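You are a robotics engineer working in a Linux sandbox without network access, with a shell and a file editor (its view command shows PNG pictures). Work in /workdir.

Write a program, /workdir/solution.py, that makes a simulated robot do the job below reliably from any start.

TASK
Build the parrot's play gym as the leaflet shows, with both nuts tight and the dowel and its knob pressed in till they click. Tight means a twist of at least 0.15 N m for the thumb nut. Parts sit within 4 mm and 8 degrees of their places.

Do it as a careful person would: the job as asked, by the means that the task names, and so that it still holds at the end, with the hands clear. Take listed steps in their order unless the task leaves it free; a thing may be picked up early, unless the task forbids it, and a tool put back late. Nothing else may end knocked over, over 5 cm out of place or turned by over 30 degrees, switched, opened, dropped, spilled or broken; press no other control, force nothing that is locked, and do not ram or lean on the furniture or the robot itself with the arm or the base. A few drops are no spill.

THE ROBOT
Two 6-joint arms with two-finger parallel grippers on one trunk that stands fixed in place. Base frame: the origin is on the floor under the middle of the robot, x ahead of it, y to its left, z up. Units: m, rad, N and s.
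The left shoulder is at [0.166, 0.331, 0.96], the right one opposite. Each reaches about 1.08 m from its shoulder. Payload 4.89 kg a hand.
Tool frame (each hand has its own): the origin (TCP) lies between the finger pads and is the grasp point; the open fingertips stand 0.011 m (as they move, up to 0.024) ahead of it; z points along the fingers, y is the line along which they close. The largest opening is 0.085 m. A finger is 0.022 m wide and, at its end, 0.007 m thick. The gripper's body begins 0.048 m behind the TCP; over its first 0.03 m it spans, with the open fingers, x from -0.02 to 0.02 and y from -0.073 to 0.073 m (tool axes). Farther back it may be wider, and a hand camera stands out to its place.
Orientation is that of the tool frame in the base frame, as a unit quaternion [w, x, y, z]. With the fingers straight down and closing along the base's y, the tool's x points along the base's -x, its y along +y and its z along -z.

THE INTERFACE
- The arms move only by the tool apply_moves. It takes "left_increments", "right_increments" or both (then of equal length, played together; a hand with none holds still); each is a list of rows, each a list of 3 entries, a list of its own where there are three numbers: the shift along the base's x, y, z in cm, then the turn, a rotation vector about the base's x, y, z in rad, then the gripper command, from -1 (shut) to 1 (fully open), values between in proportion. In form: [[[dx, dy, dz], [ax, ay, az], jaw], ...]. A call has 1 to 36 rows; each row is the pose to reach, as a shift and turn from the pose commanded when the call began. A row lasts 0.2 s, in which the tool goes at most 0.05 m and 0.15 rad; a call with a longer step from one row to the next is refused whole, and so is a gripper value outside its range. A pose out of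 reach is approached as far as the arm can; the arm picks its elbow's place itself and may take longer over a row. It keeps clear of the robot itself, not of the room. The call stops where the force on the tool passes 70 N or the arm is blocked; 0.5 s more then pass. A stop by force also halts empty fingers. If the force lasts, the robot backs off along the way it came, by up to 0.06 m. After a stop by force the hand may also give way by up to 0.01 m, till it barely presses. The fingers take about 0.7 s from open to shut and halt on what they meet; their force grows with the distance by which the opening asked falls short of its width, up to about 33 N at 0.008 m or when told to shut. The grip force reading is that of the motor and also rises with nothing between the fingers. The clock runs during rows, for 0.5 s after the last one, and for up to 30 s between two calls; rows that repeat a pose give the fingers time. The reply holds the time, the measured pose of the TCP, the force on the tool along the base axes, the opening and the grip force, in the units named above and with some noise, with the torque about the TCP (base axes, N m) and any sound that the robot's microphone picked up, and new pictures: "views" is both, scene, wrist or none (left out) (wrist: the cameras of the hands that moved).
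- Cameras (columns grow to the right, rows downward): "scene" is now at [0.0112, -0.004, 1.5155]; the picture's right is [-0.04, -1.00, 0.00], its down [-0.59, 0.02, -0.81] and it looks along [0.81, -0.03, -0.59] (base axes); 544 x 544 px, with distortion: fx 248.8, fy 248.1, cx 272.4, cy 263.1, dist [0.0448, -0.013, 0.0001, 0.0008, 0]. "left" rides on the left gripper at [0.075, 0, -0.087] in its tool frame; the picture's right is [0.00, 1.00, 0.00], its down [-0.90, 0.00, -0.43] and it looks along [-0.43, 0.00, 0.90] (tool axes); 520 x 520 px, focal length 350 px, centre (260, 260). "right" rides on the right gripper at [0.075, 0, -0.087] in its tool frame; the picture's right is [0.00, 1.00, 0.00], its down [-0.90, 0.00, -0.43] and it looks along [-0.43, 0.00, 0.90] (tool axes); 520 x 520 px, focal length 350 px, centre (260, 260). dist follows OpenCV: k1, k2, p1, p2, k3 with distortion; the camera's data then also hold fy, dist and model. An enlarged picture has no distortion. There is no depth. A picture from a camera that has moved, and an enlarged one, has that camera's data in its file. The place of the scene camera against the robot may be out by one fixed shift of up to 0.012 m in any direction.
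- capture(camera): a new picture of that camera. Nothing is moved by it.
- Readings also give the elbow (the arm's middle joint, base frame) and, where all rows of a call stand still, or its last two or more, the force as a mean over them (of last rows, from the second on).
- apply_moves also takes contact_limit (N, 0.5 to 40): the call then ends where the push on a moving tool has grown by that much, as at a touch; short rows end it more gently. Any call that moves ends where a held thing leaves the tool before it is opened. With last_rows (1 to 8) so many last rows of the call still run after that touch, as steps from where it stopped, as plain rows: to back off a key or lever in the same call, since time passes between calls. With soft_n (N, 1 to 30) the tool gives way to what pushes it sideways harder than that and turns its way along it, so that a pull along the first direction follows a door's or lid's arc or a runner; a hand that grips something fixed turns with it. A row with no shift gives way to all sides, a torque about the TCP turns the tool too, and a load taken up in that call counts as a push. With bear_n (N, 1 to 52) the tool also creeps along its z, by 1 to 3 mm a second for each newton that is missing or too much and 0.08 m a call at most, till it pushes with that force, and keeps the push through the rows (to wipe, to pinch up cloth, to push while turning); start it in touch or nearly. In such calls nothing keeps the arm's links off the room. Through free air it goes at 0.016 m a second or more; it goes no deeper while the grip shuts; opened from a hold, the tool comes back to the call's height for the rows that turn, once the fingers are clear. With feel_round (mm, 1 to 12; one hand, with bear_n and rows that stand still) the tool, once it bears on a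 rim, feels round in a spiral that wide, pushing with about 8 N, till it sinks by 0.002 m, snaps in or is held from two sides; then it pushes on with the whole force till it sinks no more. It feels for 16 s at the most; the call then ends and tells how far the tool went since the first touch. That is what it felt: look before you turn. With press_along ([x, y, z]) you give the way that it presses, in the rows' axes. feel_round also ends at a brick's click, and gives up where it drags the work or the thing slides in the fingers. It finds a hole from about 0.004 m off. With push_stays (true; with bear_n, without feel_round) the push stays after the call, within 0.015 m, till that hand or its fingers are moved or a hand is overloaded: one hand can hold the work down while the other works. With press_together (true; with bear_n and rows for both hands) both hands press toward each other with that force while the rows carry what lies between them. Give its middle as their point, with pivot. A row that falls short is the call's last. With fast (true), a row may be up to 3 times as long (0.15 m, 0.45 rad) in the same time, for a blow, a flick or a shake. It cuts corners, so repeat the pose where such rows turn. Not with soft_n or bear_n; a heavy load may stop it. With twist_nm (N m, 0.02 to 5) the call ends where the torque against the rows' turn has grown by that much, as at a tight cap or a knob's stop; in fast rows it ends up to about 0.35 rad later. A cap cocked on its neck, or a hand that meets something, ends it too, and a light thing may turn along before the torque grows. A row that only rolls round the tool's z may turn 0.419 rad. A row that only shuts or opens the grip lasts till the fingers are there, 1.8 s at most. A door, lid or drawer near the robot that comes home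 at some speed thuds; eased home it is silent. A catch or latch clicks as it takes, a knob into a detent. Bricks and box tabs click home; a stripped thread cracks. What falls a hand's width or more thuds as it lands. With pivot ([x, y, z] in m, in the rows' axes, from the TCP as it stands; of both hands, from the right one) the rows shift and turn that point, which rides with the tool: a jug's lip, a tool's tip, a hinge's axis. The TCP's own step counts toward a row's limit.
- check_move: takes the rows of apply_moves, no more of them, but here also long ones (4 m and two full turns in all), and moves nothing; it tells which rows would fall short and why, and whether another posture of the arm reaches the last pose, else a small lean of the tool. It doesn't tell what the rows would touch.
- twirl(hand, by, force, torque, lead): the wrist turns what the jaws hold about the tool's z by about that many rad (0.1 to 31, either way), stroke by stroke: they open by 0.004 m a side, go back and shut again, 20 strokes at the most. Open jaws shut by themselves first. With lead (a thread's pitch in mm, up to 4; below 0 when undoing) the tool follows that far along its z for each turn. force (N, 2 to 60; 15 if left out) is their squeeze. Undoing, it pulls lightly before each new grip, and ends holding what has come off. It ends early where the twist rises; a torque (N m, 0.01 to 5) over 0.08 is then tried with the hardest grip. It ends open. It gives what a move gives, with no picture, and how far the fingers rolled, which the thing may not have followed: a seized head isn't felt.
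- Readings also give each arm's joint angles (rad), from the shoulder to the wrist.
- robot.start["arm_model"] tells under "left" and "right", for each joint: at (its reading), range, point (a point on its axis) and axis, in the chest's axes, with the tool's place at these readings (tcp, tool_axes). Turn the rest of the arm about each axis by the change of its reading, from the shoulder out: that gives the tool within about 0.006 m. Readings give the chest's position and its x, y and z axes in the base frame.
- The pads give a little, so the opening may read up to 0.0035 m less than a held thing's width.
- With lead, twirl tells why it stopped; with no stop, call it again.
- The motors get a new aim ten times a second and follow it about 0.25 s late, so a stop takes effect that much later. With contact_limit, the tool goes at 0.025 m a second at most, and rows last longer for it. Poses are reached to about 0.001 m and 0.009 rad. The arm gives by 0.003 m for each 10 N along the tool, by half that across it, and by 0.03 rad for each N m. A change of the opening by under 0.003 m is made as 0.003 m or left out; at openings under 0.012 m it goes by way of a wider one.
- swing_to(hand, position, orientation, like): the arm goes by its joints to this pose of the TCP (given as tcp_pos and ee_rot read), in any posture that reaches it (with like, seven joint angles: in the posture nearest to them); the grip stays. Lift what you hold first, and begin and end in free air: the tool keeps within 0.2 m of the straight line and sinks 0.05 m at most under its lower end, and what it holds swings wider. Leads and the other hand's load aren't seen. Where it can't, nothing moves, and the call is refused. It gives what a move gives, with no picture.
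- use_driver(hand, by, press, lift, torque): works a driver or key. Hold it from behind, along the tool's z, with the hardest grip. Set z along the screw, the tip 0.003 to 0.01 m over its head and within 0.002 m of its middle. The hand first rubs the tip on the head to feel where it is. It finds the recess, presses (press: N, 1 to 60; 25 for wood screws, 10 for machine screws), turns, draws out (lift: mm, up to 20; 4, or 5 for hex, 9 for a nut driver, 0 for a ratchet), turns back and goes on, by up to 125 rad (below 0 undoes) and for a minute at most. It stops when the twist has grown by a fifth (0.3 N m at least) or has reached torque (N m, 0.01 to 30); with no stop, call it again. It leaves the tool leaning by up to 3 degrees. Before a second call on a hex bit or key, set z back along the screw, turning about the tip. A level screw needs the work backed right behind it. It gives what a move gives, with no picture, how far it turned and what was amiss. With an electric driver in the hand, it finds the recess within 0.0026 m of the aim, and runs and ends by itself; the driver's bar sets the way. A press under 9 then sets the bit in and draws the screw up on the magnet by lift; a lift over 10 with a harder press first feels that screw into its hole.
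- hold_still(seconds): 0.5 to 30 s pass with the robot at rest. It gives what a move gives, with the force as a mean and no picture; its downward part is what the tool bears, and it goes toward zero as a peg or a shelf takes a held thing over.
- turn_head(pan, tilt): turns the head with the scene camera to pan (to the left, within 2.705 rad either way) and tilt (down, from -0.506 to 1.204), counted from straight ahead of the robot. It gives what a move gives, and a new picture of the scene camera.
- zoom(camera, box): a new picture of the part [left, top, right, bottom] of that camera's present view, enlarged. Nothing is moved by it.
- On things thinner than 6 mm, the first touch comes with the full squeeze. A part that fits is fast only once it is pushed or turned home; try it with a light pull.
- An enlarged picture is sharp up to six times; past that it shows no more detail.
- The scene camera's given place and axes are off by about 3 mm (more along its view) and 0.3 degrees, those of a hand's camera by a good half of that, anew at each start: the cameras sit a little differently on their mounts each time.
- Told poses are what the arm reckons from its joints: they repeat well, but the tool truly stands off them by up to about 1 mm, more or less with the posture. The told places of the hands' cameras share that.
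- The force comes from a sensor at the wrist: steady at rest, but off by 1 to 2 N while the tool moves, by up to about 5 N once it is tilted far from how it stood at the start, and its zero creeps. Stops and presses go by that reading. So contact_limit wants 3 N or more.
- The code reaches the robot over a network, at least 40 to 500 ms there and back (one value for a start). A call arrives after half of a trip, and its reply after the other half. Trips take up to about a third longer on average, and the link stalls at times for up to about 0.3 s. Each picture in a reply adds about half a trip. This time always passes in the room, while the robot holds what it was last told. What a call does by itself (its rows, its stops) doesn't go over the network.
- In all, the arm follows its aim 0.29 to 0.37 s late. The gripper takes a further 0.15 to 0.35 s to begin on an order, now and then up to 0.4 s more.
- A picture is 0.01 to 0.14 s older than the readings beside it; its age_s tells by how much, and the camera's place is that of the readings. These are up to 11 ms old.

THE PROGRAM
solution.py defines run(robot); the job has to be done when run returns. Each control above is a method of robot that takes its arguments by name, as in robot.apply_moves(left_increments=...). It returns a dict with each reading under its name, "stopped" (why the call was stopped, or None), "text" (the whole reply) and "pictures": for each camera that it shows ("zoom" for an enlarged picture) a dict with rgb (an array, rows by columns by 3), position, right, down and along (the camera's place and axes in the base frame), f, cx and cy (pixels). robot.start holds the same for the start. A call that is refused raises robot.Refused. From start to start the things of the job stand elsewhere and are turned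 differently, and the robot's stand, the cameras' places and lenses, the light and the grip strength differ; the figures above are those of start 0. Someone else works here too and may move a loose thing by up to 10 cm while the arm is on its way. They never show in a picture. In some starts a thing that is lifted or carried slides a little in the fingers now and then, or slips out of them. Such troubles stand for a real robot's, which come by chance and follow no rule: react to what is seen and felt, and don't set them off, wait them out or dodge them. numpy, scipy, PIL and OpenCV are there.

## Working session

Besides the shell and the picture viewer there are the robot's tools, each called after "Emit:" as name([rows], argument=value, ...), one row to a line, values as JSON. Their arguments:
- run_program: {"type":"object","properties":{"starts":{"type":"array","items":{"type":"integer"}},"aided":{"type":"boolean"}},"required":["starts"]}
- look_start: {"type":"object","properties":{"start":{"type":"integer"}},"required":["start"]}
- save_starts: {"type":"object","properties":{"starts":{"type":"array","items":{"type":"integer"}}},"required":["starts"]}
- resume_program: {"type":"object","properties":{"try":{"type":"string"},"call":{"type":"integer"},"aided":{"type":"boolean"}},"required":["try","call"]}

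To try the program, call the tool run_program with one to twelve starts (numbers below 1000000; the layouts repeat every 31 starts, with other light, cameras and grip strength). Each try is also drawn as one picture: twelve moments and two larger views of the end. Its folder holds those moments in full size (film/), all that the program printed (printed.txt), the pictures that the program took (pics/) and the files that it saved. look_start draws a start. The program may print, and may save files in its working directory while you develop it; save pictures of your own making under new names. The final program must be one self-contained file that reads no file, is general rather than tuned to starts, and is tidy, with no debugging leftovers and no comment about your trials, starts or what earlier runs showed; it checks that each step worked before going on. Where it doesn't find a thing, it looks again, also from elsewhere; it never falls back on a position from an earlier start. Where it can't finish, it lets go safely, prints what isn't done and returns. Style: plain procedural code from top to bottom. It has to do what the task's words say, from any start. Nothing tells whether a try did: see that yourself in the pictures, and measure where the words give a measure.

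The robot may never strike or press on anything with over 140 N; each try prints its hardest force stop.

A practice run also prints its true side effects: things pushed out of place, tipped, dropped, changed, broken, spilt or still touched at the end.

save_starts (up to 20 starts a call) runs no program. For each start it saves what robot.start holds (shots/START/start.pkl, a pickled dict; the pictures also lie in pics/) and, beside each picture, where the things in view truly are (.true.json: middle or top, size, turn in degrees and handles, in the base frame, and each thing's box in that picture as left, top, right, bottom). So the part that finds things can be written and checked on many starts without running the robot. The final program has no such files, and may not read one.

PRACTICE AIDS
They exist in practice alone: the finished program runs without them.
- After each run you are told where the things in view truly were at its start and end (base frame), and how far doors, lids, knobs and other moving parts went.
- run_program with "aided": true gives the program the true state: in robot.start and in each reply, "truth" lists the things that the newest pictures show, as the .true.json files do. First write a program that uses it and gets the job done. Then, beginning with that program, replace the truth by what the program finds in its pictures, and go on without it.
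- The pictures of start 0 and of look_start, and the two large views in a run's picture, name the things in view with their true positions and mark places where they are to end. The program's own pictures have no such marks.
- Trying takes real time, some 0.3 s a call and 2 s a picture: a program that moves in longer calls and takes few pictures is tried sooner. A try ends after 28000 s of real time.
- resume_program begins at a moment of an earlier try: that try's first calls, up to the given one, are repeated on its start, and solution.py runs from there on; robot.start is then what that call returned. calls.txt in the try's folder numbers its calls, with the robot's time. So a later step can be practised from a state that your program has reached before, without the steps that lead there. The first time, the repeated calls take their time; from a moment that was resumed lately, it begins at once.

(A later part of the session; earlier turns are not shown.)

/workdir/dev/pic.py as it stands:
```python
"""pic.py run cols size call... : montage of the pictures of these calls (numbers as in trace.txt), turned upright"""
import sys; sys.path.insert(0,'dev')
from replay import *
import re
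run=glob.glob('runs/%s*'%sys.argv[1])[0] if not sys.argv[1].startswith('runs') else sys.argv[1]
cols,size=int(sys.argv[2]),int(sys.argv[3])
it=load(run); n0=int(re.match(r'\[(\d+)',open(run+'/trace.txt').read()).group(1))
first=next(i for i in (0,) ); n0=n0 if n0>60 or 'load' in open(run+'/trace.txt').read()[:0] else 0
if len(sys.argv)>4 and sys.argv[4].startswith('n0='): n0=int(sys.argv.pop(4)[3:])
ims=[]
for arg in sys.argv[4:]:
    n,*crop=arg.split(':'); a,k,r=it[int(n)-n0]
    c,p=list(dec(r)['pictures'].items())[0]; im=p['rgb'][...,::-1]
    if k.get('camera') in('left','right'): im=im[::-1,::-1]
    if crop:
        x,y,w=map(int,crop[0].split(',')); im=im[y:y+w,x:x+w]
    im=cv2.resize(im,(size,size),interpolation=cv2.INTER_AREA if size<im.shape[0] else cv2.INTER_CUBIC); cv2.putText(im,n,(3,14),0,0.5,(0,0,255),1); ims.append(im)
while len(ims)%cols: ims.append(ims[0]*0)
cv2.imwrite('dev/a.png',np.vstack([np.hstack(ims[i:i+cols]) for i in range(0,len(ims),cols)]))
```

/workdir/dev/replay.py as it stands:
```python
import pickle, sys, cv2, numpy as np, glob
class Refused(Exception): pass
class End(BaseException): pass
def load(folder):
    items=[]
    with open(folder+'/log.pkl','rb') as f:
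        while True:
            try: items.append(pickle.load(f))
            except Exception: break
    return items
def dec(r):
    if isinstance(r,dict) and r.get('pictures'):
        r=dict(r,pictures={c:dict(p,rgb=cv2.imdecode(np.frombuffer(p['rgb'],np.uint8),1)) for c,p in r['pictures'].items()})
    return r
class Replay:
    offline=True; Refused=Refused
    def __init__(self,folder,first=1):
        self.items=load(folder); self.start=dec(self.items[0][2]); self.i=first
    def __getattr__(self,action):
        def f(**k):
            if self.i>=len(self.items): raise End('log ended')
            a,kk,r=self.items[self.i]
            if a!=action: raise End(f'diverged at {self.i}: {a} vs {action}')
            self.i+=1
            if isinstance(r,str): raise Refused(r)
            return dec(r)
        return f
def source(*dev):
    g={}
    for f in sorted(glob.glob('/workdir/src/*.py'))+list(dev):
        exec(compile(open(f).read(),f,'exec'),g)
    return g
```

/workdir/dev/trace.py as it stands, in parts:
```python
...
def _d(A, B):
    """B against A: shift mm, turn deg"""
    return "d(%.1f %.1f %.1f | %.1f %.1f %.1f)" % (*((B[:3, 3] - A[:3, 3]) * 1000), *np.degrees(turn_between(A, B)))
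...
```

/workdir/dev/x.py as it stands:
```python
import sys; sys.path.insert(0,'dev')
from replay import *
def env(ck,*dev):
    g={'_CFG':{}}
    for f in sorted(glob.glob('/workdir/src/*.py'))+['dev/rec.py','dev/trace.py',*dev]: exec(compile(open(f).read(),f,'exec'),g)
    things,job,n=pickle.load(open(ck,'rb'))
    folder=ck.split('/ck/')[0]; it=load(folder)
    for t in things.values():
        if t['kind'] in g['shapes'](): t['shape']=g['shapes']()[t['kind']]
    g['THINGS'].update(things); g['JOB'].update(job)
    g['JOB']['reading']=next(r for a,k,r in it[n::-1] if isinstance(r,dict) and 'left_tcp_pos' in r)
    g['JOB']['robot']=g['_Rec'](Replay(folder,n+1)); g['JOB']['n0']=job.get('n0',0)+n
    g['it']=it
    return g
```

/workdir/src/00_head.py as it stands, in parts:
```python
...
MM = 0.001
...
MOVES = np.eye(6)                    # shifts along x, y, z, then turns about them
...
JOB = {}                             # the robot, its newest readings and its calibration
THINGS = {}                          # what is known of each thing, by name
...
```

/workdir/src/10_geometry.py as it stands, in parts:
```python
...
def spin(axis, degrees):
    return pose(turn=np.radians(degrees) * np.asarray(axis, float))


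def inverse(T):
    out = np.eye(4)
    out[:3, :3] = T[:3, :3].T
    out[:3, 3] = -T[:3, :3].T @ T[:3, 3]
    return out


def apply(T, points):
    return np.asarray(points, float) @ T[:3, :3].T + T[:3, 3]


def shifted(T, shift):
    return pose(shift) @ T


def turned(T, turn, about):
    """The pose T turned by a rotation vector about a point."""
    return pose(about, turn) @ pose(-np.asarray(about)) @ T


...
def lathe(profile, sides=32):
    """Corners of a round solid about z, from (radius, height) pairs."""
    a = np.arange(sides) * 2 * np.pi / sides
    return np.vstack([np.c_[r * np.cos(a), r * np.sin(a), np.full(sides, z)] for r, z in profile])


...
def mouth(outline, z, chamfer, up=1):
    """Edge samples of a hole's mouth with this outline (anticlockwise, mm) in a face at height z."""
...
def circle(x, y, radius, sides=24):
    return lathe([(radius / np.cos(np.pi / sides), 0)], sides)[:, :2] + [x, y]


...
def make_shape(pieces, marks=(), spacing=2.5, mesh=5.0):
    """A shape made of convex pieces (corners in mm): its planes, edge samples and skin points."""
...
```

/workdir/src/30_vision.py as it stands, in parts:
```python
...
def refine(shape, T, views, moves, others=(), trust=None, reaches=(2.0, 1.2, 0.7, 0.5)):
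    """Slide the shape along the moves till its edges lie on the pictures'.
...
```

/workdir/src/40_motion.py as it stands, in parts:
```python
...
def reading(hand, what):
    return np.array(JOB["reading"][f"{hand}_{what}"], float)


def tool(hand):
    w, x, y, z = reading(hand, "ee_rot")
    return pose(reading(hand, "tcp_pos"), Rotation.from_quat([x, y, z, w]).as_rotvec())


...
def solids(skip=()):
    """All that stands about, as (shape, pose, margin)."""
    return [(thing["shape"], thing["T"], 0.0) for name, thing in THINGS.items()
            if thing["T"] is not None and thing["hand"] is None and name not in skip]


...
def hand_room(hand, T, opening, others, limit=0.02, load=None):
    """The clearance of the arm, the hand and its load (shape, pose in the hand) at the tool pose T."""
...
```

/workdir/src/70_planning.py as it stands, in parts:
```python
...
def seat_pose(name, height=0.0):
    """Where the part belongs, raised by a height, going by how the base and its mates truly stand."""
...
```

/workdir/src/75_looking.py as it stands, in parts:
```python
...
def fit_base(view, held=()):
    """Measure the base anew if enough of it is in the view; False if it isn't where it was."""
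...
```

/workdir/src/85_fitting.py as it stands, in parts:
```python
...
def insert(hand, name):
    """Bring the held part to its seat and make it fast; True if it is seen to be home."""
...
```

```bash
cd /workdir; cut -c1-200 runs/015_start0/trace.txt | grep -v -e "take True" -e checkpoint; cat runs/015_start0/printed.txt | head -20
```

```text
[279 701s] plan dowel left c3.4 t30 a-4 undr s0.599 -> t30 a1 undr s0.667  grip [-10.  -0.  39.] (2s)
[281 711s]  sight dowel True d(0.5 0.0 0.0 | 0.0 0.0 0.0) true?
[287 725s]  in hand 0.62 0.60 0.88 d(0.2 -0.3 0.0 | -0.0 -0.0 -0.0) true? ALT d(2.4 -0.4 -1.1 | -0.4 5.7 0.0)
[287 725s]  base True d(-0.5 0.5 0.0 | 0.0 0.0 -0.2) ERR(-0.0 -1.2 0.7 t0)
[289 728s]  in hand 0.54 0.52 0.85 d(0.0 -0.2 -0.0 | 0.0 0.0 -0.0) true? ALT d(1.3 -0.2 -0.3 | -0.2 4.1 0.0)
[289 728s]  base True d(1.2 -0.0 0.0 | 0.0 0.0 -0.3) ERR(1.2 -1.2 0.7 t0)
[290 732s]  lower short 10.5 dF [-3.6 -0.8 -1.4] stopped
[291 734s]  bear 10 {} d(-0.4 0.1 -5.6 | -0.1 -0.3 -0.5) F[-0.9  2.2  8.5] T[-0.25  0.26 -0.07] o10.0 short 4.9
[292 737s]  bear 18 {} d(0.2 -0.1 -2.0 | 0.1 -0.2 0.0) F[-3.   3.4 17.3] T[-0.18  0.24 -0.08] o10.0 short 3.0
[293 740s]   text: heard: snap
[293 740s]  bear 30 {} d(0.1 0.2 -4.7 | -0.1 -0.7 0.1) F[-4.6  4.5 29.3] T[-0.11  0.14 -0.05] o10.0 short -1.6
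[294 742s]  bear 42 {} d(0.6 0.0 -5.1 | 0.0 0.0 0.0) F[-7.2  6.3 41.7] T[-0.09  0.39 -0.03] o10.0 short -6.7
[295 745s]  bear 52 {} d(-0.1 0.0 -0.1 | -0.0 -0.3 0.1) F[-9.5  7.8 51.3] T[-0.07  0.41 -0.03] o10.0 short -6.7
[302 770s]  bear 25 {} d(0.5 0.4 -0.5 | 0.4 -1.1 -0.1) F[-2.8 -2.3 25.4] T[ 0.06 -0.15  0.03] o0.0 
[303 773s]  bear 40 {} d(0.4 0.1 -0.1 | 0.3 -0.7 0.1) F[-2.3 -1.6 39.3] T[ 0.1  -0.3   0.01] o0.0 
[304 776s]  bear 52 {} d(-0.1 -0.2 -0.2 | 0.2 -0.7 0.0) F[-4.4 -2.7 52.2] T[ 0.12 -0.31  0.02] o0.0 
[306 777s]  base True d(-0.9 0.6 0.0 | 0.0 0.0 0.2) ERR(0.3 -0.6 0.7 t0)
[306 777s]  inspect True 0.92 (rival 0.79) d(-0.3 -0.4 -0.6 | -0.2 0.1 -0.0) true?
[306 777s] plan blue block right c2.8 t30 a35 undr s0.523 -> t30 a91 undr s0.750  grip [-0. -3. 29.] (0s)
[308 781s]  sight blue block True d(0.7 -0.3 0.0 | 0.0 0.0 -0.4) ERR(-0.9 -0.9 0.2 t0)
[314 793s]  in hand 0.94 0.95 d(0.3 0.5 -0.0 | -0.0 -0.0 0.0) ERR(-0.2 0.3 0.1 t0) 
[314 793s]  base True d(-0.7 -1.2 0.0 | 0.0 0.0 0.4) ERR(-0.4 -1.9 0.7 t0)
[314 793s]  mate dowel d(-0.4 0.0 0.0 | 0.0 -0.8 -0.0) lean 0.84
[316 796s]  in hand 0.95 0.95 d(0.1 0.1 -0.0 | -0.0 0.0 -0.0) ERR(-0.4 -0.0 -0.1 t0) 
[316 796s]  mate dowel d(0.0 0.0 0.0 | 0.0 -0.3 -0.0) lean 1.18
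[317 800s]  lower short 112.8 dF [ 1.  -0.2  0.3] stopped
[318 802s]  bear 10 {} d(0.5 0.0 -0.1 | 0.1 -0.3 0.0) F[-0.6 -1.   9.2] T[ 0.05 -0.1  -0.1 ] o31.9 short 112.7
[319 819s]   text: the right tool went since the first touch: [-0.0006, 0.0004, -0.0002]
[319 819s]  bear 12 {'feel_round': 4} d(-0.7 0.4 -0.2 | 0.1 0.2 -0.5) F[ 0.7 -0.8  9.3] T[-0.04 -0.07 -0.04] o31.9 short 112.5
[319 819s] MISHAP in insert the blue block does not go in
[322 822s]  in hand 0.95 0.94 d(-0.0 0.1 -0.0 | -0.0 0.0 -0.0) ERR(-0.3 0.4 0.1 t0) 
[322 822s]  mate dowel d(0.1 0.0 0.0 | -0.2 0.3 -0.0) lean 0.92
[324 824s]  in hand 0.94 0.94 d(0.0 0.0 -0.0 | -0.0 0.0 -0.0) ERR(-0.1 0.5 -0.1 t0) 
[324 824s]  mate dowel d(-0.1 0.2 0.0 | -0.0 -0.1 -0.0) lean 1.04
[325 827s]  lower short 112.1 dF [0.3 0.4 1.1] stopped
[326 830s]  bear 10 {} d(0.6 0.3 -0.1 | 0.2 -0.3 -0.0) F[-0.8 -0.7  9.2] T[ 0.   -0.16 -0.1 ] o31.9 short 112.1
[327 847s]   text: the right tool went since the first touch: [-0.0006, 0.0, -0.0001]
[327 847s]  bear 12 {'feel_round': 4} d(-0.4 0.0 -0.1 | 0.1 0.1 -0.1) F[ 0.2 -0.8  8.9] T[ 0.07 -0.12 -0.09] o31.9 short 112.0
[327 847s] MISHAP in insert the blue block does not go in
[330 849s]  in hand 0.95 0.94 d(-0.0 0.1 -0.0 | -0.0 -0.0 -0.0) ERR(-0.0 -0.2 0.2 t0) 
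[330 849s]  mate dowel d(0.2 0.1 0.0 | -0.2 0.0 -0.0) lean 1.08
[332 852s]  in hand 0.94 0.94 d(0.0 0.0 -0.0 | -0.0 0.0 -0.0) ERR(-0.2 -0.2 -0.5 t0) 
[332 852s]  mate dowel d(-0.0 0.1 0.0 | 0.0 -0.0 -0.0) lean 1.10
[333 856s]  lower short 112.1 dF [0.7 0.8 1.3] stopped
[334 858s]  bear 10 {} d(0.5 0.1 0.0 | 0.2 -0.4 0.1) F[-0.6 -0.8  9.7] T[ 0.04 -0.12 -0.08] o31.9 short 112.1
[335 875s]   text: the right tool went since the first touch: [-0.0008, 0.0002, 0.0]
[335 875s]  bear 12 {'feel_round': 4} d(-0.8 0.2 -0.1 | -0.3 0.1 0.1) F[ 0.4 -1.   7.8] T[ 0.03 -0.13 -0.11] o31.9 short 112.0
[335 875s] MISHAP in insert the blue block does not go in
[338 878s]  in hand 0.94 0.94 d(0.0 0.1 -0.0 | -0.0 -0.0 0.0) ERR(-0.2 0.7 0.0 t0) 
[338 878s]  mate dowel d(0.1 0.0 0.0 | 0.0 0.2 0.0) lean 0.87
[340 880s]  in hand 0.94 0.94 d(-0.0 0.0 -0.0 | -0.0 -0.0 -0.0) ERR(-0.5 0.7 0.0 t0) 
[340 880s]  mate dowel d(-0.1 0.2 0.0 | -0.0 -0.1 -0.0) lean 0.93
[341 884s]  lower short 111.8 dF [-0.1  0.1  1.4] stopped
[342 886s]  bear 10 {} d(0.3 0.0 0.0 | 0.3 -0.3 0.0) F[-0.9 -0.8 10.1] T[-0.01 -0.13 -0.11] o31.9 short 111.8
[343 903s]   text: the right tool went since the first touch: [-0.0009, 0.0001, 0.0]
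[343 903s]  bear 12 {'feel_round': 4} d(-0.8 -0.2 0.0 | 0.2 -0.1 -0.1) F[-0.2 -0.9  9.4] T[-0.01 -0.07 -0.1 ] o31.9 short 111.9
[343 903s] MISHAP in insert the blue block does not go in
[343 903s] GAVE UP blue block
the blue block does not go in
the blue block does not go in
the blue block does not go in
the blue block does not go in
gave up blue block
```

```bash
cd /workdir && python dev/pic.py 015 3 440 289 289:160,120,200 306 314 316:140,100,240 340:140,100,240 && python - <<'E'
import sys; sys.path.insert(0,'dev')
from replay import *
it=load('runs/015_start0')
for i in (306,316,317,340,343):
    r=it[i-279][2]; print(i,[ (t['name'],t['centre'],t['size'],t['tilt'],t['foot_top_z']) for t in r['truth'] if 'dowel' in t['name'] or 'blue chew' in t['name']])
print(it[293-279][2].keys())
E
```

```text
306 [('blue chew block', [0.764, -0.171, 0.749], [0.032, 0.032, 0.018], 0, [0.74, 0.758])]
316 [('blue chew block', [0.849, 0.033, 0.902], [0.032, 0.032, 0.018], 0, [0.893, 0.911])]
317 [('blue chew block', [0.848, 0.033, 0.893], [0.032, 0.032, 0.018], 0, [0.884, 0.902])]
340 [('blue chew block', [0.849, 0.033, 0.901], [0.032, 0.032, 0.018], 0, [0.892, 0.91])]
343 [('blue chew block', [0.849, 0.034, 0.892], [0.032, 0.032, 0.018], 1, [0.883, 0.901])]
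dict_keys(['stopped', 'text', 'time_s', 'left_tcp_pos', 'left_ee_rot', 'left_wrist_force', 'left_mean force', 'left_wrist_torque', 'left_opening', 'left_grip_force', 'left_joint angles', 'left_elbow', 'right_tcp_pos', 'right_ee_rot', 'right_wrist_force', 'right_mean force', 'right_wrist_torque', 'right_opening', 'right_grip_force', 'right_joint angles', 'right_elbow', "left joints allow a turn about the tool's z of", 'chest position', 'chest axes', 'head pan, tilt', 'heard', 'truth', 'pictures'])
```

View /workdir/dev/a.png

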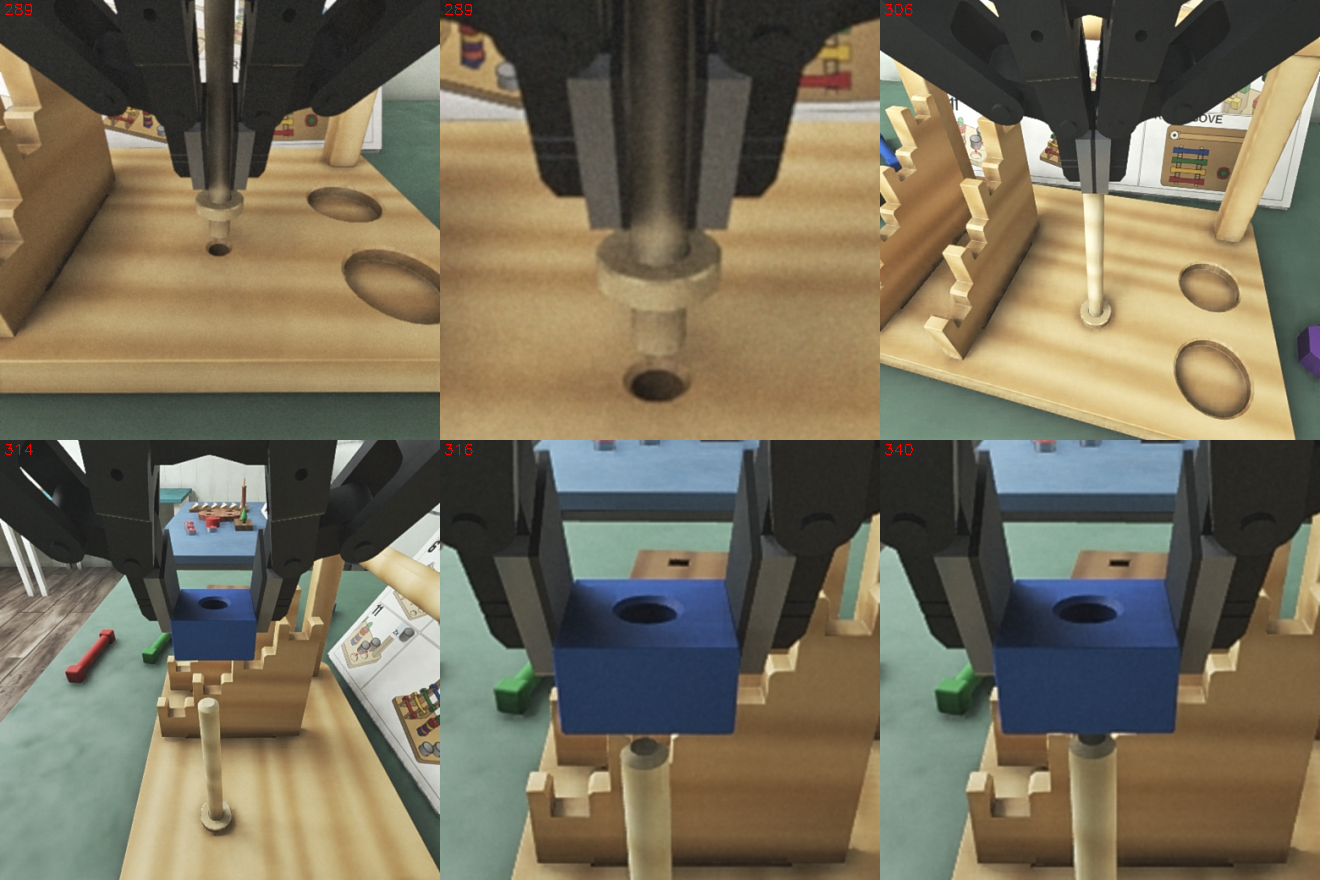

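```bash
cd /workdir && cat >> dev/x.py <<'E'
def overlay(g,view,items,box=None,k=3,others=()):
    im=cv2.resize(view['rgb'][...,::-1].copy(),None,fx=k,fy=k,interpolation=cv2.INTER_CUBIC)
    for (shape,T),col in zip(items,[(255,0,255),(0,255,255),(255,255,0),(0,0,255)]*5):
        for p in g['outline'](shape,T,view,others)['pixels']: cv2.circle(im,tuple(np.round((p*k+(k-1)/2)*16).astype(int)),14,col,-1,cv2.LINE_AA,4)
    if view['camera']!='scene': im=im[::-1,::-1]
    if box: x,y,w,h=box; im=im[y*k:(y+h)*k,x*k:(x+w)*k]
    return im.copy()
def view_of(g,n,n0=0):
    it=g['it']; i=n-n0
    g['JOB']['reading']=next(r for a,k,r in it[i::-1] if isinstance(r,dict) and 'left_tcp_pos' in r)
    return g['as_view'](it[i][1]['camera'],list(dec(it[i][2])['pictures'].values())[0])
E
python - <<'E'
import sys; sys.path.insert(0,'dev')
from x import *
g=env('runs/015_start0/ck/306.pkl'); globals().update({k:v for k,v in g.items() if k[0]!='_' or k in('_d',)})
ims=[]
for n,bx in((314,(200,280,100,200)),(316,(200,220,100,200)),(322,(200,280,100,200)),(338,(200,280,100,200))):
    v=view_of(g,n,279); b0=THINGS['base']['T']; fit_base(v)
    d=THINGS['dowel']; d['T']=seat_pose('dowel')
    lever=d['T'][:3,3]-apply(d['T'],d['shape']['middle'])
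    moves=np.array([[*np.cross(lever,a),*a] for a in (X,Y)]+list(MOVES[:2]))
    T,sh,c=refine(d['shape'],d['T'],[v],moves,solids(['dowel']),(0.04,0.04,0.4*MM,0.4*MM),(3,2,1.2,0.7,0.5))
    print(n,sh,c,_d(d['T'],T),apply(T,[0,0,0.118]))
    ims.append(overlay(g,v,[(d['shape'],T)],bx,4))
cv2.imwrite('dev/a.png',np.hstack(ims))
E
```

```text
[306 793s]  base True d(-0.7 -1.2 0.0 | 0.0 0.0 0.4) ERR(-0.4 -1.9 0.7 t0)
314 0.6666666666666666 144 d(-0.2 -0.0 0.0 | -0.8 -1.4 0.0) [0.8475 0.0349 0.8832]
316 0.6 145 d(-0.2 0.0 0.0 | -0.8 -1.3 0.0) [0.8479 0.0348 0.8832]
322 0.6293706293706294 143 d(-0.2 0.0 0.0 | -0.5 -0.9 -0.0) [0.8484 0.0342 0.8832]
338 0.7202797202797203 143 d(-0.1 0.2 0.0 | -0.4 -0.7 0.0) [0.8491 0.034  0.8832]
```

View /workdir/dev/a.png

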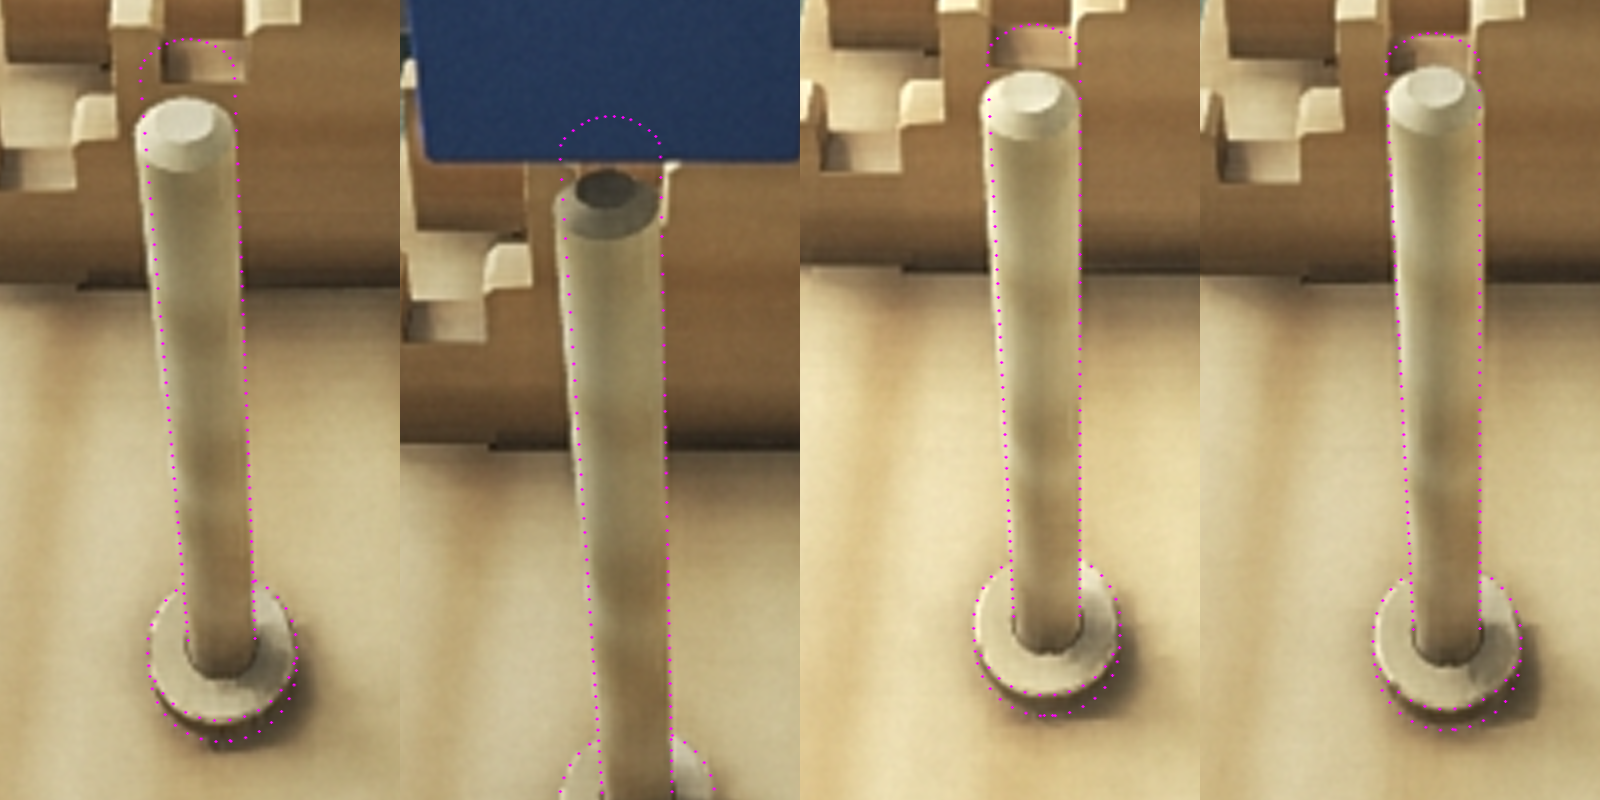

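```bash
cd /workdir && python - <<'E'
import sys; sys.path.insert(0,'dev')
from x import *
g=env('runs/015_start0/ck/306.pkl'); globals().update({k:v for k,v in g.items() if k[0]!='_' or k in('_d',)})
ims=[]
v=view_of(g,306,279); d=THINGS['dowel']
ims.append(overlay(g,v,[(d['shape'],seat_pose('dowel'))],(210,205,100,200),4))
v=view_of(g,314,279); fit_base(v)
sh=make_shape([lathe([(11.2, 0), (11.2, 6)]), lathe([(5, 6), (5, 116.8), (3, 118.8)], 24)],mouth(circle(0,0,3),118.8,0.01)+mouth(circle(0,0,5),116.8,0.01))
for n,bx in((314,(200,280,100,200)),(338,(200,280,100,200))):
    v=view_of(g,n,279); fit_base(v); T0=seat_pose('dowel')
    lever=T0[:3,3]-apply(T0,sh['middle'])
    moves=np.array([[*np.cross(lever,a),*a] for a in (X,Y)]+list(MOVES[:2]))
    res=[refine(sh,T0@spin(X,a)@spin(Y,-1.5),[v],moves,solids(['dowel']),(0.04,0.04,0.4*MM,0.4*MM),(2,1.2,0.7,0.5)) for a in np.arange(-5,6,1)]
    for T,s,c in res: print(n,round(s,2),c,_d(T0,T))
    T=max(res,key=lambda r:r[1])[0]
    ims.append(overlay(g,v,[(sh,T)],bx,4))
cv2.imwrite('dev/a.png',np.hstack(ims))
for i in range(290,306):
    a,k,r=it[i-279]; print(i,[x for x in k],r.get('left_tcp_pos'),r.get('left_wrist_force'),r.get('heard'))
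E
```

```text
[306 793s]  base True d(-0.7 -1.2 0.0 | 0.0 0.0 0.4) ERR(-0.4 -1.9 0.7 t0)
314 0.67 190 d(-0.1 0.1 0.0 | -5.4 -1.6 0.1)
314 0.66 190 d(-0.1 0.1 0.1 | -5.3 -1.6 0.1)
314 0.57 188 d(-0.1 -0.0 -0.0 | -2.5 -1.5 0.0)
314 0.66 186 d(-0.2 0.0 -0.0 | -1.4 -1.4 0.0)
314 0.67 186 d(-0.2 0.0 0.0 | -1.3 -1.4 0.0)
314 0.58 181 d(-0.2 0.1 -0.0 | -0.3 -1.4 0.0)
314 0.51 175 d(-0.2 0.2 0.0 | 1.3 -1.4 -0.0)
314 0.61 171 d(-0.2 0.2 0.0 | 2.2 -1.3 -0.0)
314 0.78 169 d(-0.2 0.1 0.0 | 3.4 -1.3 -0.0)
314 0.78 169 d(-0.2 0.1 -0.0 | 3.4 -1.3 -0.0)
314 0.56 171 d(-0.3 0.1 0.0 | 5.3 -1.1 -0.1)
338 0.61 190 d(0.0 0.2 0.0 | -5.2 -1.3 0.1)
338 0.61 190 d(0.0 0.2 0.0 | -4.6 -1.3 0.1)
338 0.6 188 d(-0.0 0.0 -0.0 | -2.8 -1.0 0.1)
338 0.71 184 d(0.0 0.1 -0.0 | -0.8 -0.9 0.0)
338 0.7 185 d(-0.0 0.1 -0.0 | -0.8 -0.9 0.0)
338 0.69 185 d(-0.1 0.2 -0.0 | -0.7 -0.8 0.0)
338 0.86 170 d(-0.2 0.1 0.0 | 2.0 -0.5 -0.0)
338 0.86 169 d(-0.2 0.1 -0.0 | 2.0 -0.5 -0.0)
338 0.86 169 d(-0.2 0.1 -0.1 | 2.0 -0.5 -0.1)
338 0.69 170 d(-0.3 0.1 0.1 | 4.9 -0.4 -0.1)
338 0.69 170 d(-0.3 0.1 -0.0 | 4.9 -0.4 -0.1)
290 ['left_increments', 'contact_limit'] [0.8412, 0.0344, 0.815] [-2.7, 0.6, 0.2] None
291 ['left_increments', 'bear_n', 'press_along'] [0.8408, 0.0345, 0.8094] [-0.9, 2.2, 8.5] None
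292 ['left_increments', 'bear_n', 'press_along'] [0.841, 0.0344, 0.8074] [-3.0, 3.4, 17.3] None
293 ['left_increments', 'bear_n', 'press_along'] [0.8411, 0.0346, 0.8027] [-4.6, 4.5, 29.3] snap
294 ['left_increments', 'bear_n', 'press_along'] [0.8417, 0.0346, 0.7976] [-7.2, 6.3, 41.7] None
295 ['left_increments', 'bear_n', 'press_along'] [0.8416, 0.0346, 0.7975] [-9.5, 7.8, 51.3] None
296 ['left_increments'] [0.8416, 0.0346, 0.7975] [0.9, 1.1, 0.9] None
297 ['left_increments'] [0.8105, 0.035, 0.8172] [1.1, 1.1, 0.7] None
298 ['right_increments'] [0.8105, 0.035, 0.8172] [1.3, 1.0, 0.4] None
299 ['left_increments'] [0.4197, 0.5499, 1.1204] [0.6, 0.4, 0.2] None
300 ['right_increments'] [0.4198, 0.5501, 1.1204] [0.9, -0.2, 0.6] None
301 ['right_increments', 'contact_limit'] [0.4197, 0.55, 1.1204] [1.2, -0.5, 0.2] None
302 ['right_increments', 'bear_n', 'press_along'] [0.4189, 0.55, 1.1211] [1.2, -0.5, 0.1] None
303 ['right_increments', 'bear_n', 'press_along'] [0.4186, 0.55, 1.1212] [1.0, -0.5, 0.4] None
304 ['right_increments', 'bear_n', 'press_along'] [0.4182, 0.5497, 1.1213] [1.1, -0.4, 0.6] None
305 ['right_increments'] [0.4193, 0.5499, 1.121] [1.3, -0.6, 0.6] None
```

View /workdir/dev/a.png

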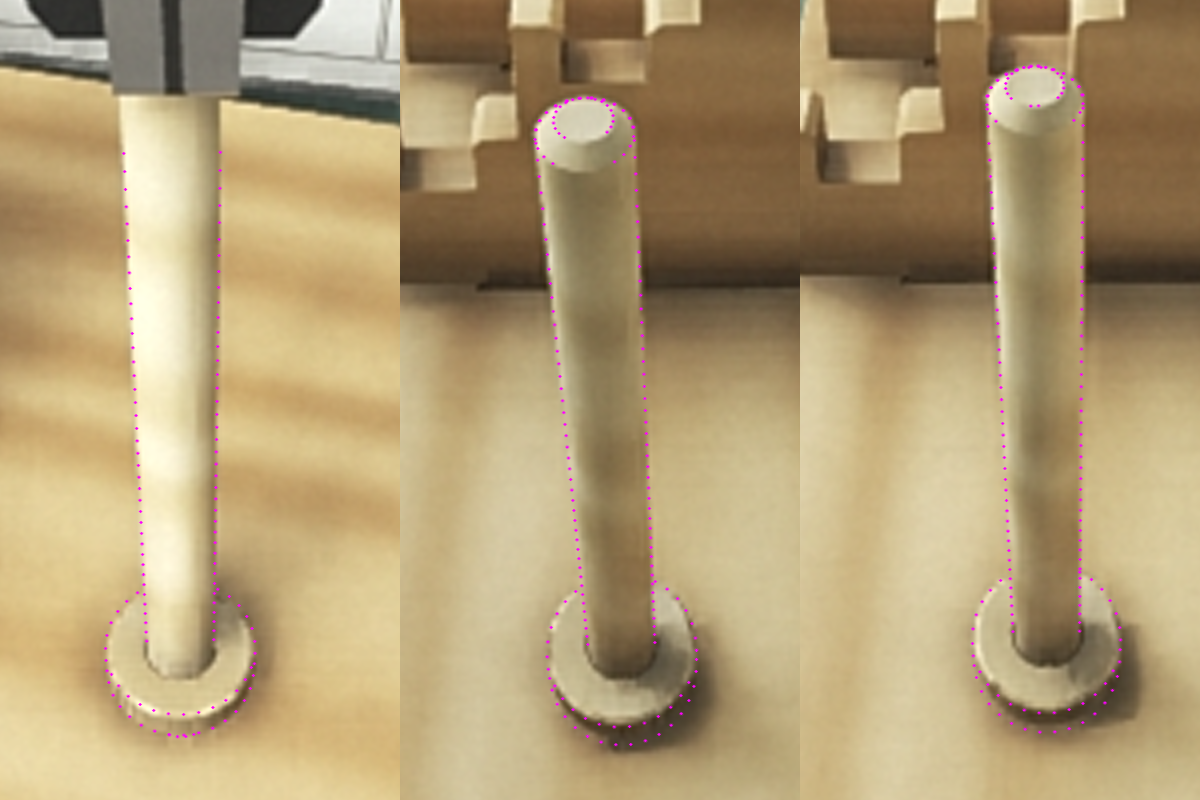

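```bash
cd /workdir && python - <<'E'
import sys; sys.path.insert(0,'dev')
from x import *
g=env('runs/015_start0/ck/306.pkl'); globals().update({k:v for k,v in g.items() if k[0]!='_' or k in('_d',)})
for i in (300,301,304,305,307,312,313):
    a,k,r=it[i-279]; print(i,r.get('right_tcp_pos'),r.get('right_ee_rot'),r.get('right_wrist_force'),r.get('right_opening'))
d=THINGS['dowel']; print(d['T'][:3,3])
for n in (307,313):
    JOB['reading']=it[n-280-(n==307)][2]; T0=tool('right'); o=float(reading('right','opening'))
    for row in it[n-279][1]['right_increments']:
        T=shifted(turned(T0,np.array(row[1]),T0[:3,3]),np.array(row[0])/100)
        print(n,T[:3,3],row[2],round(1000*hand_room('right',T,o,[(d['shape'],d['T'],0)],0.05)))
E
```

```text
300 [0.8419, 0.0323, 0.9257] [0.206, -0.129, 0.97, 0.028] [-0.3, -0.1, -0.7] 0.0
301 [0.8418, 0.0322, 0.9056] [0.206, -0.129, 0.97, 0.028] [0.0, -0.5, 0.6] 0.0
304 [0.8426, 0.0325, 0.9048] [0.228, -0.128, 0.965, 0.033] [-4.4, -2.7, 52.2] 0.0
305 [0.8423, 0.0325, 0.9053] [0.191, -0.128, 0.973, 0.024] [-0.1, 0.4, 18.6] 0.0
307 [0.7446, -0.1852, 0.7868] [0.24, -0.293, 0.923, 0.074] [0.1, -0.4, -0.4] 0.0
312 [0.7601, -0.1739, 0.7881] [0.246, -0.287, 0.923, 0.078] [0.0, -0.6, -1.3] 0.0319
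313 [0.8509, 0.0319, 0.9407] [-0.182, 0.688, -0.678, -0.184] [-0.5, -1.0, 1.0] 0.0319
[0.8509 0.0347 0.7652]
307 [0.8284 0.0016 0.8974] -1.0 10
307 [ 0.8145 -0.0293  0.8895] -1.0 29
307 [ 0.8006 -0.0602  0.8816] -1.0 50
307 [ 0.7867 -0.0911  0.8737] -1.0 50
307 [ 0.7728 -0.122   0.8658] -1.0 50
307 [ 0.7589 -0.1529  0.8579] -1.0 50
307 [ 0.7451 -0.1838  0.85  ] -1.0 50
307 [ 0.7451 -0.1838  0.825 ] -1.0 50
307 [ 0.7451 -0.1838  0.8   ] -1.0 41
307 [ 0.7451 -0.1838  0.8   ] -1.0 41
313 [ 0.7601 -0.1739  0.8148] -1.0 50
313 [ 0.7601 -0.1739  0.8414] -1.0 50
313 [ 0.7601 -0.1739  0.8681] -1.0 50
313 [ 0.7714 -0.1482  0.8771] -1.0 50
313 [ 0.7828 -0.1226  0.8862] -1.0 50
313 [ 0.7941 -0.0969  0.8952] -1.0 50
313 [ 0.8054 -0.0713  0.9042] -1.0 50
313 [ 0.8167 -0.0456  0.9133] -1.0 46
313 [ 0.8281 -0.02    0.9223] -1.0 36
313 [0.8394 0.0057 0.9314] -1.0 30
313 [0.8507 0.0313 0.9404] -1.0 25
313 [0.8507 0.0313 0.9404] -1.0 25
313 [0.8507 0.0313 0.9404] -1.0 25
```

```bash
cd /workdir && python - <<'E'
import sys; sys.path.insert(0,'dev')
from replay import *
np.set_printoptions(precision=3,suppress=True)
it=load('runs/015_start0')
for i in (290,291,292,295,296,297,301,302,303,304,305,317,318,319,320,321):
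    a,k,r=it[i-279]; h='left' if 'left_increments' in k else 'right'; rows=k[h+'_increments']
    print(i,len(rows),np.array(rows[-1][0]),round(rows[-1][2],2),k.get('bear_n'),'->',r['time_s'],r[h+'_tcp_pos'],r[h+'_wrist_force'],r.get(h+'_mean force'),(r['stopped'] or '')[-60:])
E
```

```text
290 17 [ 0.095  0.037 -2.61 ] -1.0 None -> 732.4 [0.8412, 0.0344, 0.815] [-2.7, 0.6, 0.2] None ose now lies on the row's line, as far along as the tool got
291 6 [0. 0. 0.] -1.0 10 -> 734.5 [0.8408, 0.0345, 0.8094] [-0.9, 2.2, 8.5] [-1.23, 1.71, 5.55] 
292 8 [0. 0. 0.] -1.0 18 -> 737.0 [0.841, 0.0344, 0.8074] [-3.0, 3.4, 17.3] [-3.87, 3.43, 15.59] 
295 8 [0. 0. 0.] -1.0 52 -> 744.6 [0.8416, 0.0346, 0.7975] [-9.5, 7.8, 51.3] [-9.19, 7.52, 50.28] 
296 1 [0. 0. 0.] -0.55 None -> 746.9 [0.8416, 0.0346, 0.7975] [0.9, 1.1, 0.9] [1.24, 1.19, 1.18] 
297 7 [-3.119 -0.031  5.125] -0.55 None -> 749.3 [0.8105, 0.035, 0.8172] [1.1, 1.1, 0.7] None 
301 15 [ 0.  0. -3.] -1.0 None -> 767.7 [0.8418, 0.0322, 0.9056] [0.0, -0.5, 0.6] None ose now lies on the row's line, as far along as the tool got
302 8 [0. 0. 0.] -1.0 25 -> 770.3 [0.8423, 0.0326, 0.9051] [-2.8, -2.3, 25.4] [-2.4, -1.82, 19.84] 
303 8 [0. 0. 0.] -1.0 40 -> 773.0 [0.8427, 0.0327, 0.905] [-2.3, -1.6, 39.3] [-2.99, -2.6, 37.54] 
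304 8 [0. 0. 0.] -1.0 52 -> 775.5 [0.8426, 0.0325, 0.9048] [-4.4, -2.7, 52.2] [-4.24, -2.88, 49.82] 
305 3 [-0.045 -0.081  2.138] -1.0 None -> 777.0 [0.8423, 0.0325, 0.9053] [-0.1, 0.4, 18.6] None 
317 35 [  0.161  -0.007 -10.448] -1.0 None -> 799.6 [0.8477, 0.0294, 0.9122] [0.3, -0.8, 1.7] None ose now lies on the row's line, as far along as the tool got
318 6 [0. 0. 0.] -1.0 10 -> 801.8 [0.8482, 0.0294, 0.9121] [-0.6, -1.0, 9.2] [-0.52, -0.94, 7.99] 
319 6 [0. 0. 0.] -1.0 12 -> 818.9 [0.8475, 0.0298, 0.9119] [0.7, -0.8, 9.3] [-0.31, -0.05, 8.91] 
320 2 [0.    0.    0.849] -1.0 None -> 820.2 [0.8464, 0.0299, 0.9154] [-0.6, -1.1, 0.8] None 
321 2 [ 0.039 -0.085  2.502] -1.0 None -> 821.6 [0.8465, 0.029, 0.9402] [-0.5, -1.0, 0.4] None 
```

```bash
cd /workdir && python - <<'E'
import sys; sys.path.insert(0,'dev')
from x import *
g=env('runs/015_start0/ck/279.pkl'); globals().update({k:v for k,v in g.items() if k[0]!='_' or k in('_d',)})
d=THINGS['dowel']; T0=shifted(d['T'],[0.0005,0,0])
JOB['reading']=it[284-279][2]; inh=inverse(tool('left'))@T0
ims=[]
v=view_of(g,281,279); ims.append(overlay(g,v,[(d['shape'],T0)],(230,200,60,130),6))
for n in (287,289):
    v=view_of(g,n,279); ims.append(overlay(g,v,[(d['shape'],shifted(v['tool']@inh,[0,-0.0004,0]))],(230,180,60,130),6))
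cv2.imwrite('dev/a.png',np.hstack(ims))
E
```

```text
(no output)
```

View /workdir/dev/a.png

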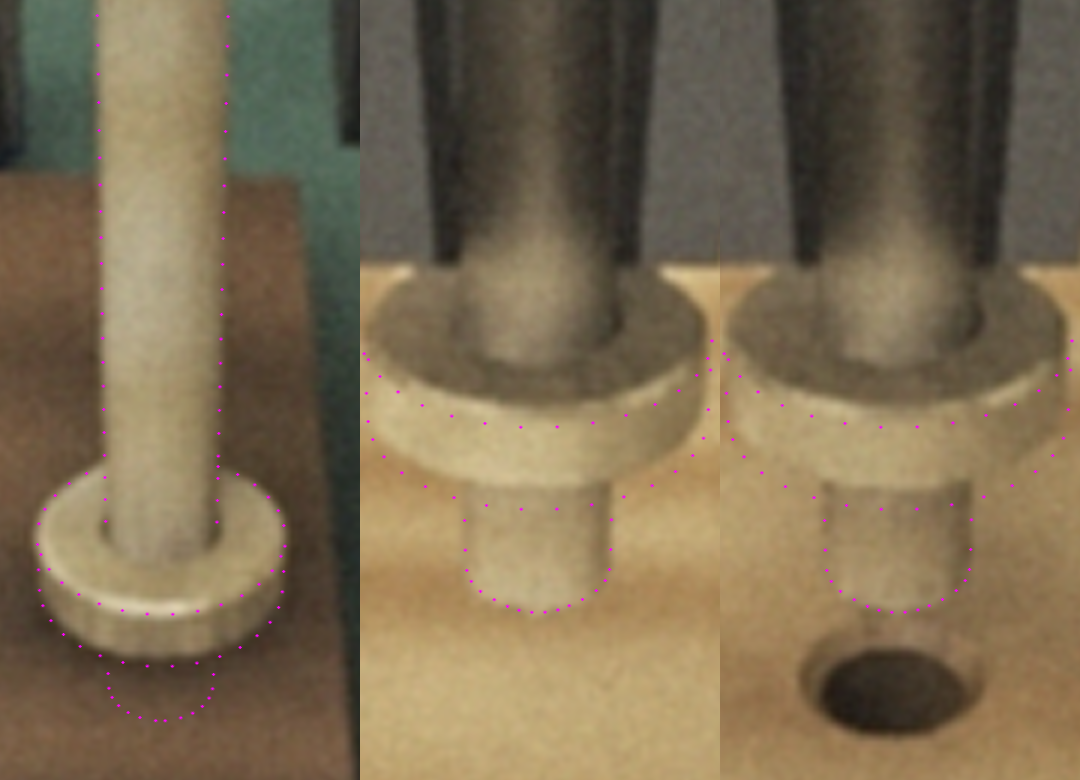

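```bash
cd /workdir && python - <<'E'
import json,glob,sys
sys.path.insert(0,'dev')
from replay import load
seen={}
def add(t): seen.setdefault(t['name'],set()).add((tuple(t['size']),tuple(t['foot_top_z']),t['tilt']))
for f in glob.glob('shots/*/pics/*.true.json'):
    for t in json.load(open(f))['things']: add(t)
for f in glob.glob('runs/0*/log.pkl'):
    for a,k,r in load(f[:-8]):
        if isinstance(r,dict):
            for t in r.get('truth') or []: add(t)
for n,v in seen.items():
    if any(w in n for w in('dowel','knob','nut','cup','ball')): print(n,sorted(v)[:8])
print(list(seen))
E
ls runs/015_start0/film | head -30
```

```text
feed cup [((0.05, 0.05, 0.036), (0.74, 0.776), 0)]
['play gym base', 'perch post', 'long perch', 'ladder side', 'red rung', 'yellow rung', 'green rung', 'blue rung', 'blue chew block', 'orange chew wheel', 'purple chew block', 'yellow chew wheel', 'red chew block', 'feed cup']
00_453s.png
01_481s.png
02_506s.png
03_568s.png
04_600s.png
05_631s.png
06_667s.png
07_711s.png
08_749s.png
09_847s.png
10_903s.png
11_903s.png
```

```bash
cd /workdir && python - <<'E'
import sys; sys.path.insert(0,'dev')
from x import *
g=env('runs/014_start0/ck/279.pkl'); globals().update({k:v for k,v in g.items() if k[0]!='_' or k in('_d',)})
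v1=view_of(g,281,175)
g['it']=load('runs/015_start0'); v2=view_of(g,281,279); hv=[view_of(g,n,279) for n in(287,289)]
JOB['reading']=g['it'][284-279][2]; grip=tool('left')
d=THINGS['dowel']
def mk(r,t,L,top): return make_shape([lathe([(r, 0), (r, t)]), lathe([(5, t), (5, top-2), (3, top)], 24),lathe([(3.5, -L), (5, 1.5-L), (5, 0)], 24)],spacing=1.5)
for r,t,top in itertools.product((11,),(5,5.5,6),(117,118,119)):
    T,s,c=refine(mk(r,t,14,top),shifted(d['T'],Z*0.001),[v1,v2],MOVES[:5],solids(['dowel']),(2*MM,2*MM,2*MM,.02,.02),(2,1.2,.7,.5,.3))
    print(r,t,top,round(s,3),c,_d(d['T'],T))
for r,t,L in itertools.product((11,),(5,5.5,6),(14,15,16)):
    out=[]
    for v in hv:
        T0=v['tool']@inverse(grip)@shifted(d['T'],Z*0.0015)
        T,s,c=refine(mk(r,t,L,119),T0,[v],MOVES[:3],solids(['dowel']),(2*MM,2*MM,2*MM),(2,1.2,.7,.5,.3))
        out.append((round(float(s),2),c,_d(T0,T)[:18]))
    print(r,t,L,out)
E
```

```text
11 5 117 0.89 409 d(-0.5 0.1 2.1 | 0.0 0.4 0.0)
11 5 118 0.903 413 d(0.3 0.1 1.2 | 0.0 -0.1 -0.0)
11 5 119 0.894 407 d(0.6 0.1 0.9 | -0.0 -0.6 -0.0)
11 5.5 117 0.864 413 d(0.2 0.1 1.1 | 0.0 0.4 0.0)
11 5.5 118 0.892 417 d(0.1 0.1 1.2 | 0.0 -0.0 -0.0)
11 5.5 119 0.899 417 d(0.9 0.1 0.3 | -0.0 -0.5 0.0)
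11 6 117 0.852 413 d(0.2 0.1 1.0 | 0.1 0.5 0.0)
11 6 118 0.884 413 d(0.1 0.1 1.2 | 0.0 -0.0 0.0)
11 6 119 0.894 417 d(0.6 0.1 0.2 | 0.0 -0.3 -0.0)
11 5 14 [(0.7, 66, 'd(0.2 -0.3 0.2 | 0'), (0.67, 66, 'd(0.3 -0.4 0.1 | 0')]
11 5 15 [(0.88, 68, 'd(0.0 -0.3 0.1 | 0'), (0.81, 68, 'd(0.2 -0.4 -0.0 | ')]
11 5 16 [(0.8, 69, 'd(0.4 -0.3 0.2 | 0'), (0.9, 68, 'd(0.5 -0.4 0.5 | 0')]
11 5.5 14 [(0.78, 67, 'd(0.2 -0.3 0.2 | 0'), (0.81, 67, 'd(0.3 -0.4 0.2 | 0')]
11 5.5 15 [(0.89, 70, 'd(0.0 -0.3 0.1 | 0'), (0.84, 70, 'd(0.2 -0.4 0.1 | 0')]
11 5.5 16 [(0.94, 68, 'd(0.4 -0.3 0.4 | 0'), (0.93, 68, 'd(0.5 -0.4 0.4 | 0')]
11 6 14 [(0.76, 66, 'd(0.2 -0.3 0.2 | 0'), (0.8, 66, 'd(0.3 -0.4 0.1 | 0')]
11 6 15 [(0.91, 68, 'd(-0.0 -0.3 0.2 | '), (0.9, 68, 'd(0.1 -0.4 0.1 | 0')]
11 6 16 [(0.85, 68, 'd(0.4 -0.3 0.1 | 0'), (0.87, 68, 'd(0.4 -0.4 0.1 | 0')]
```

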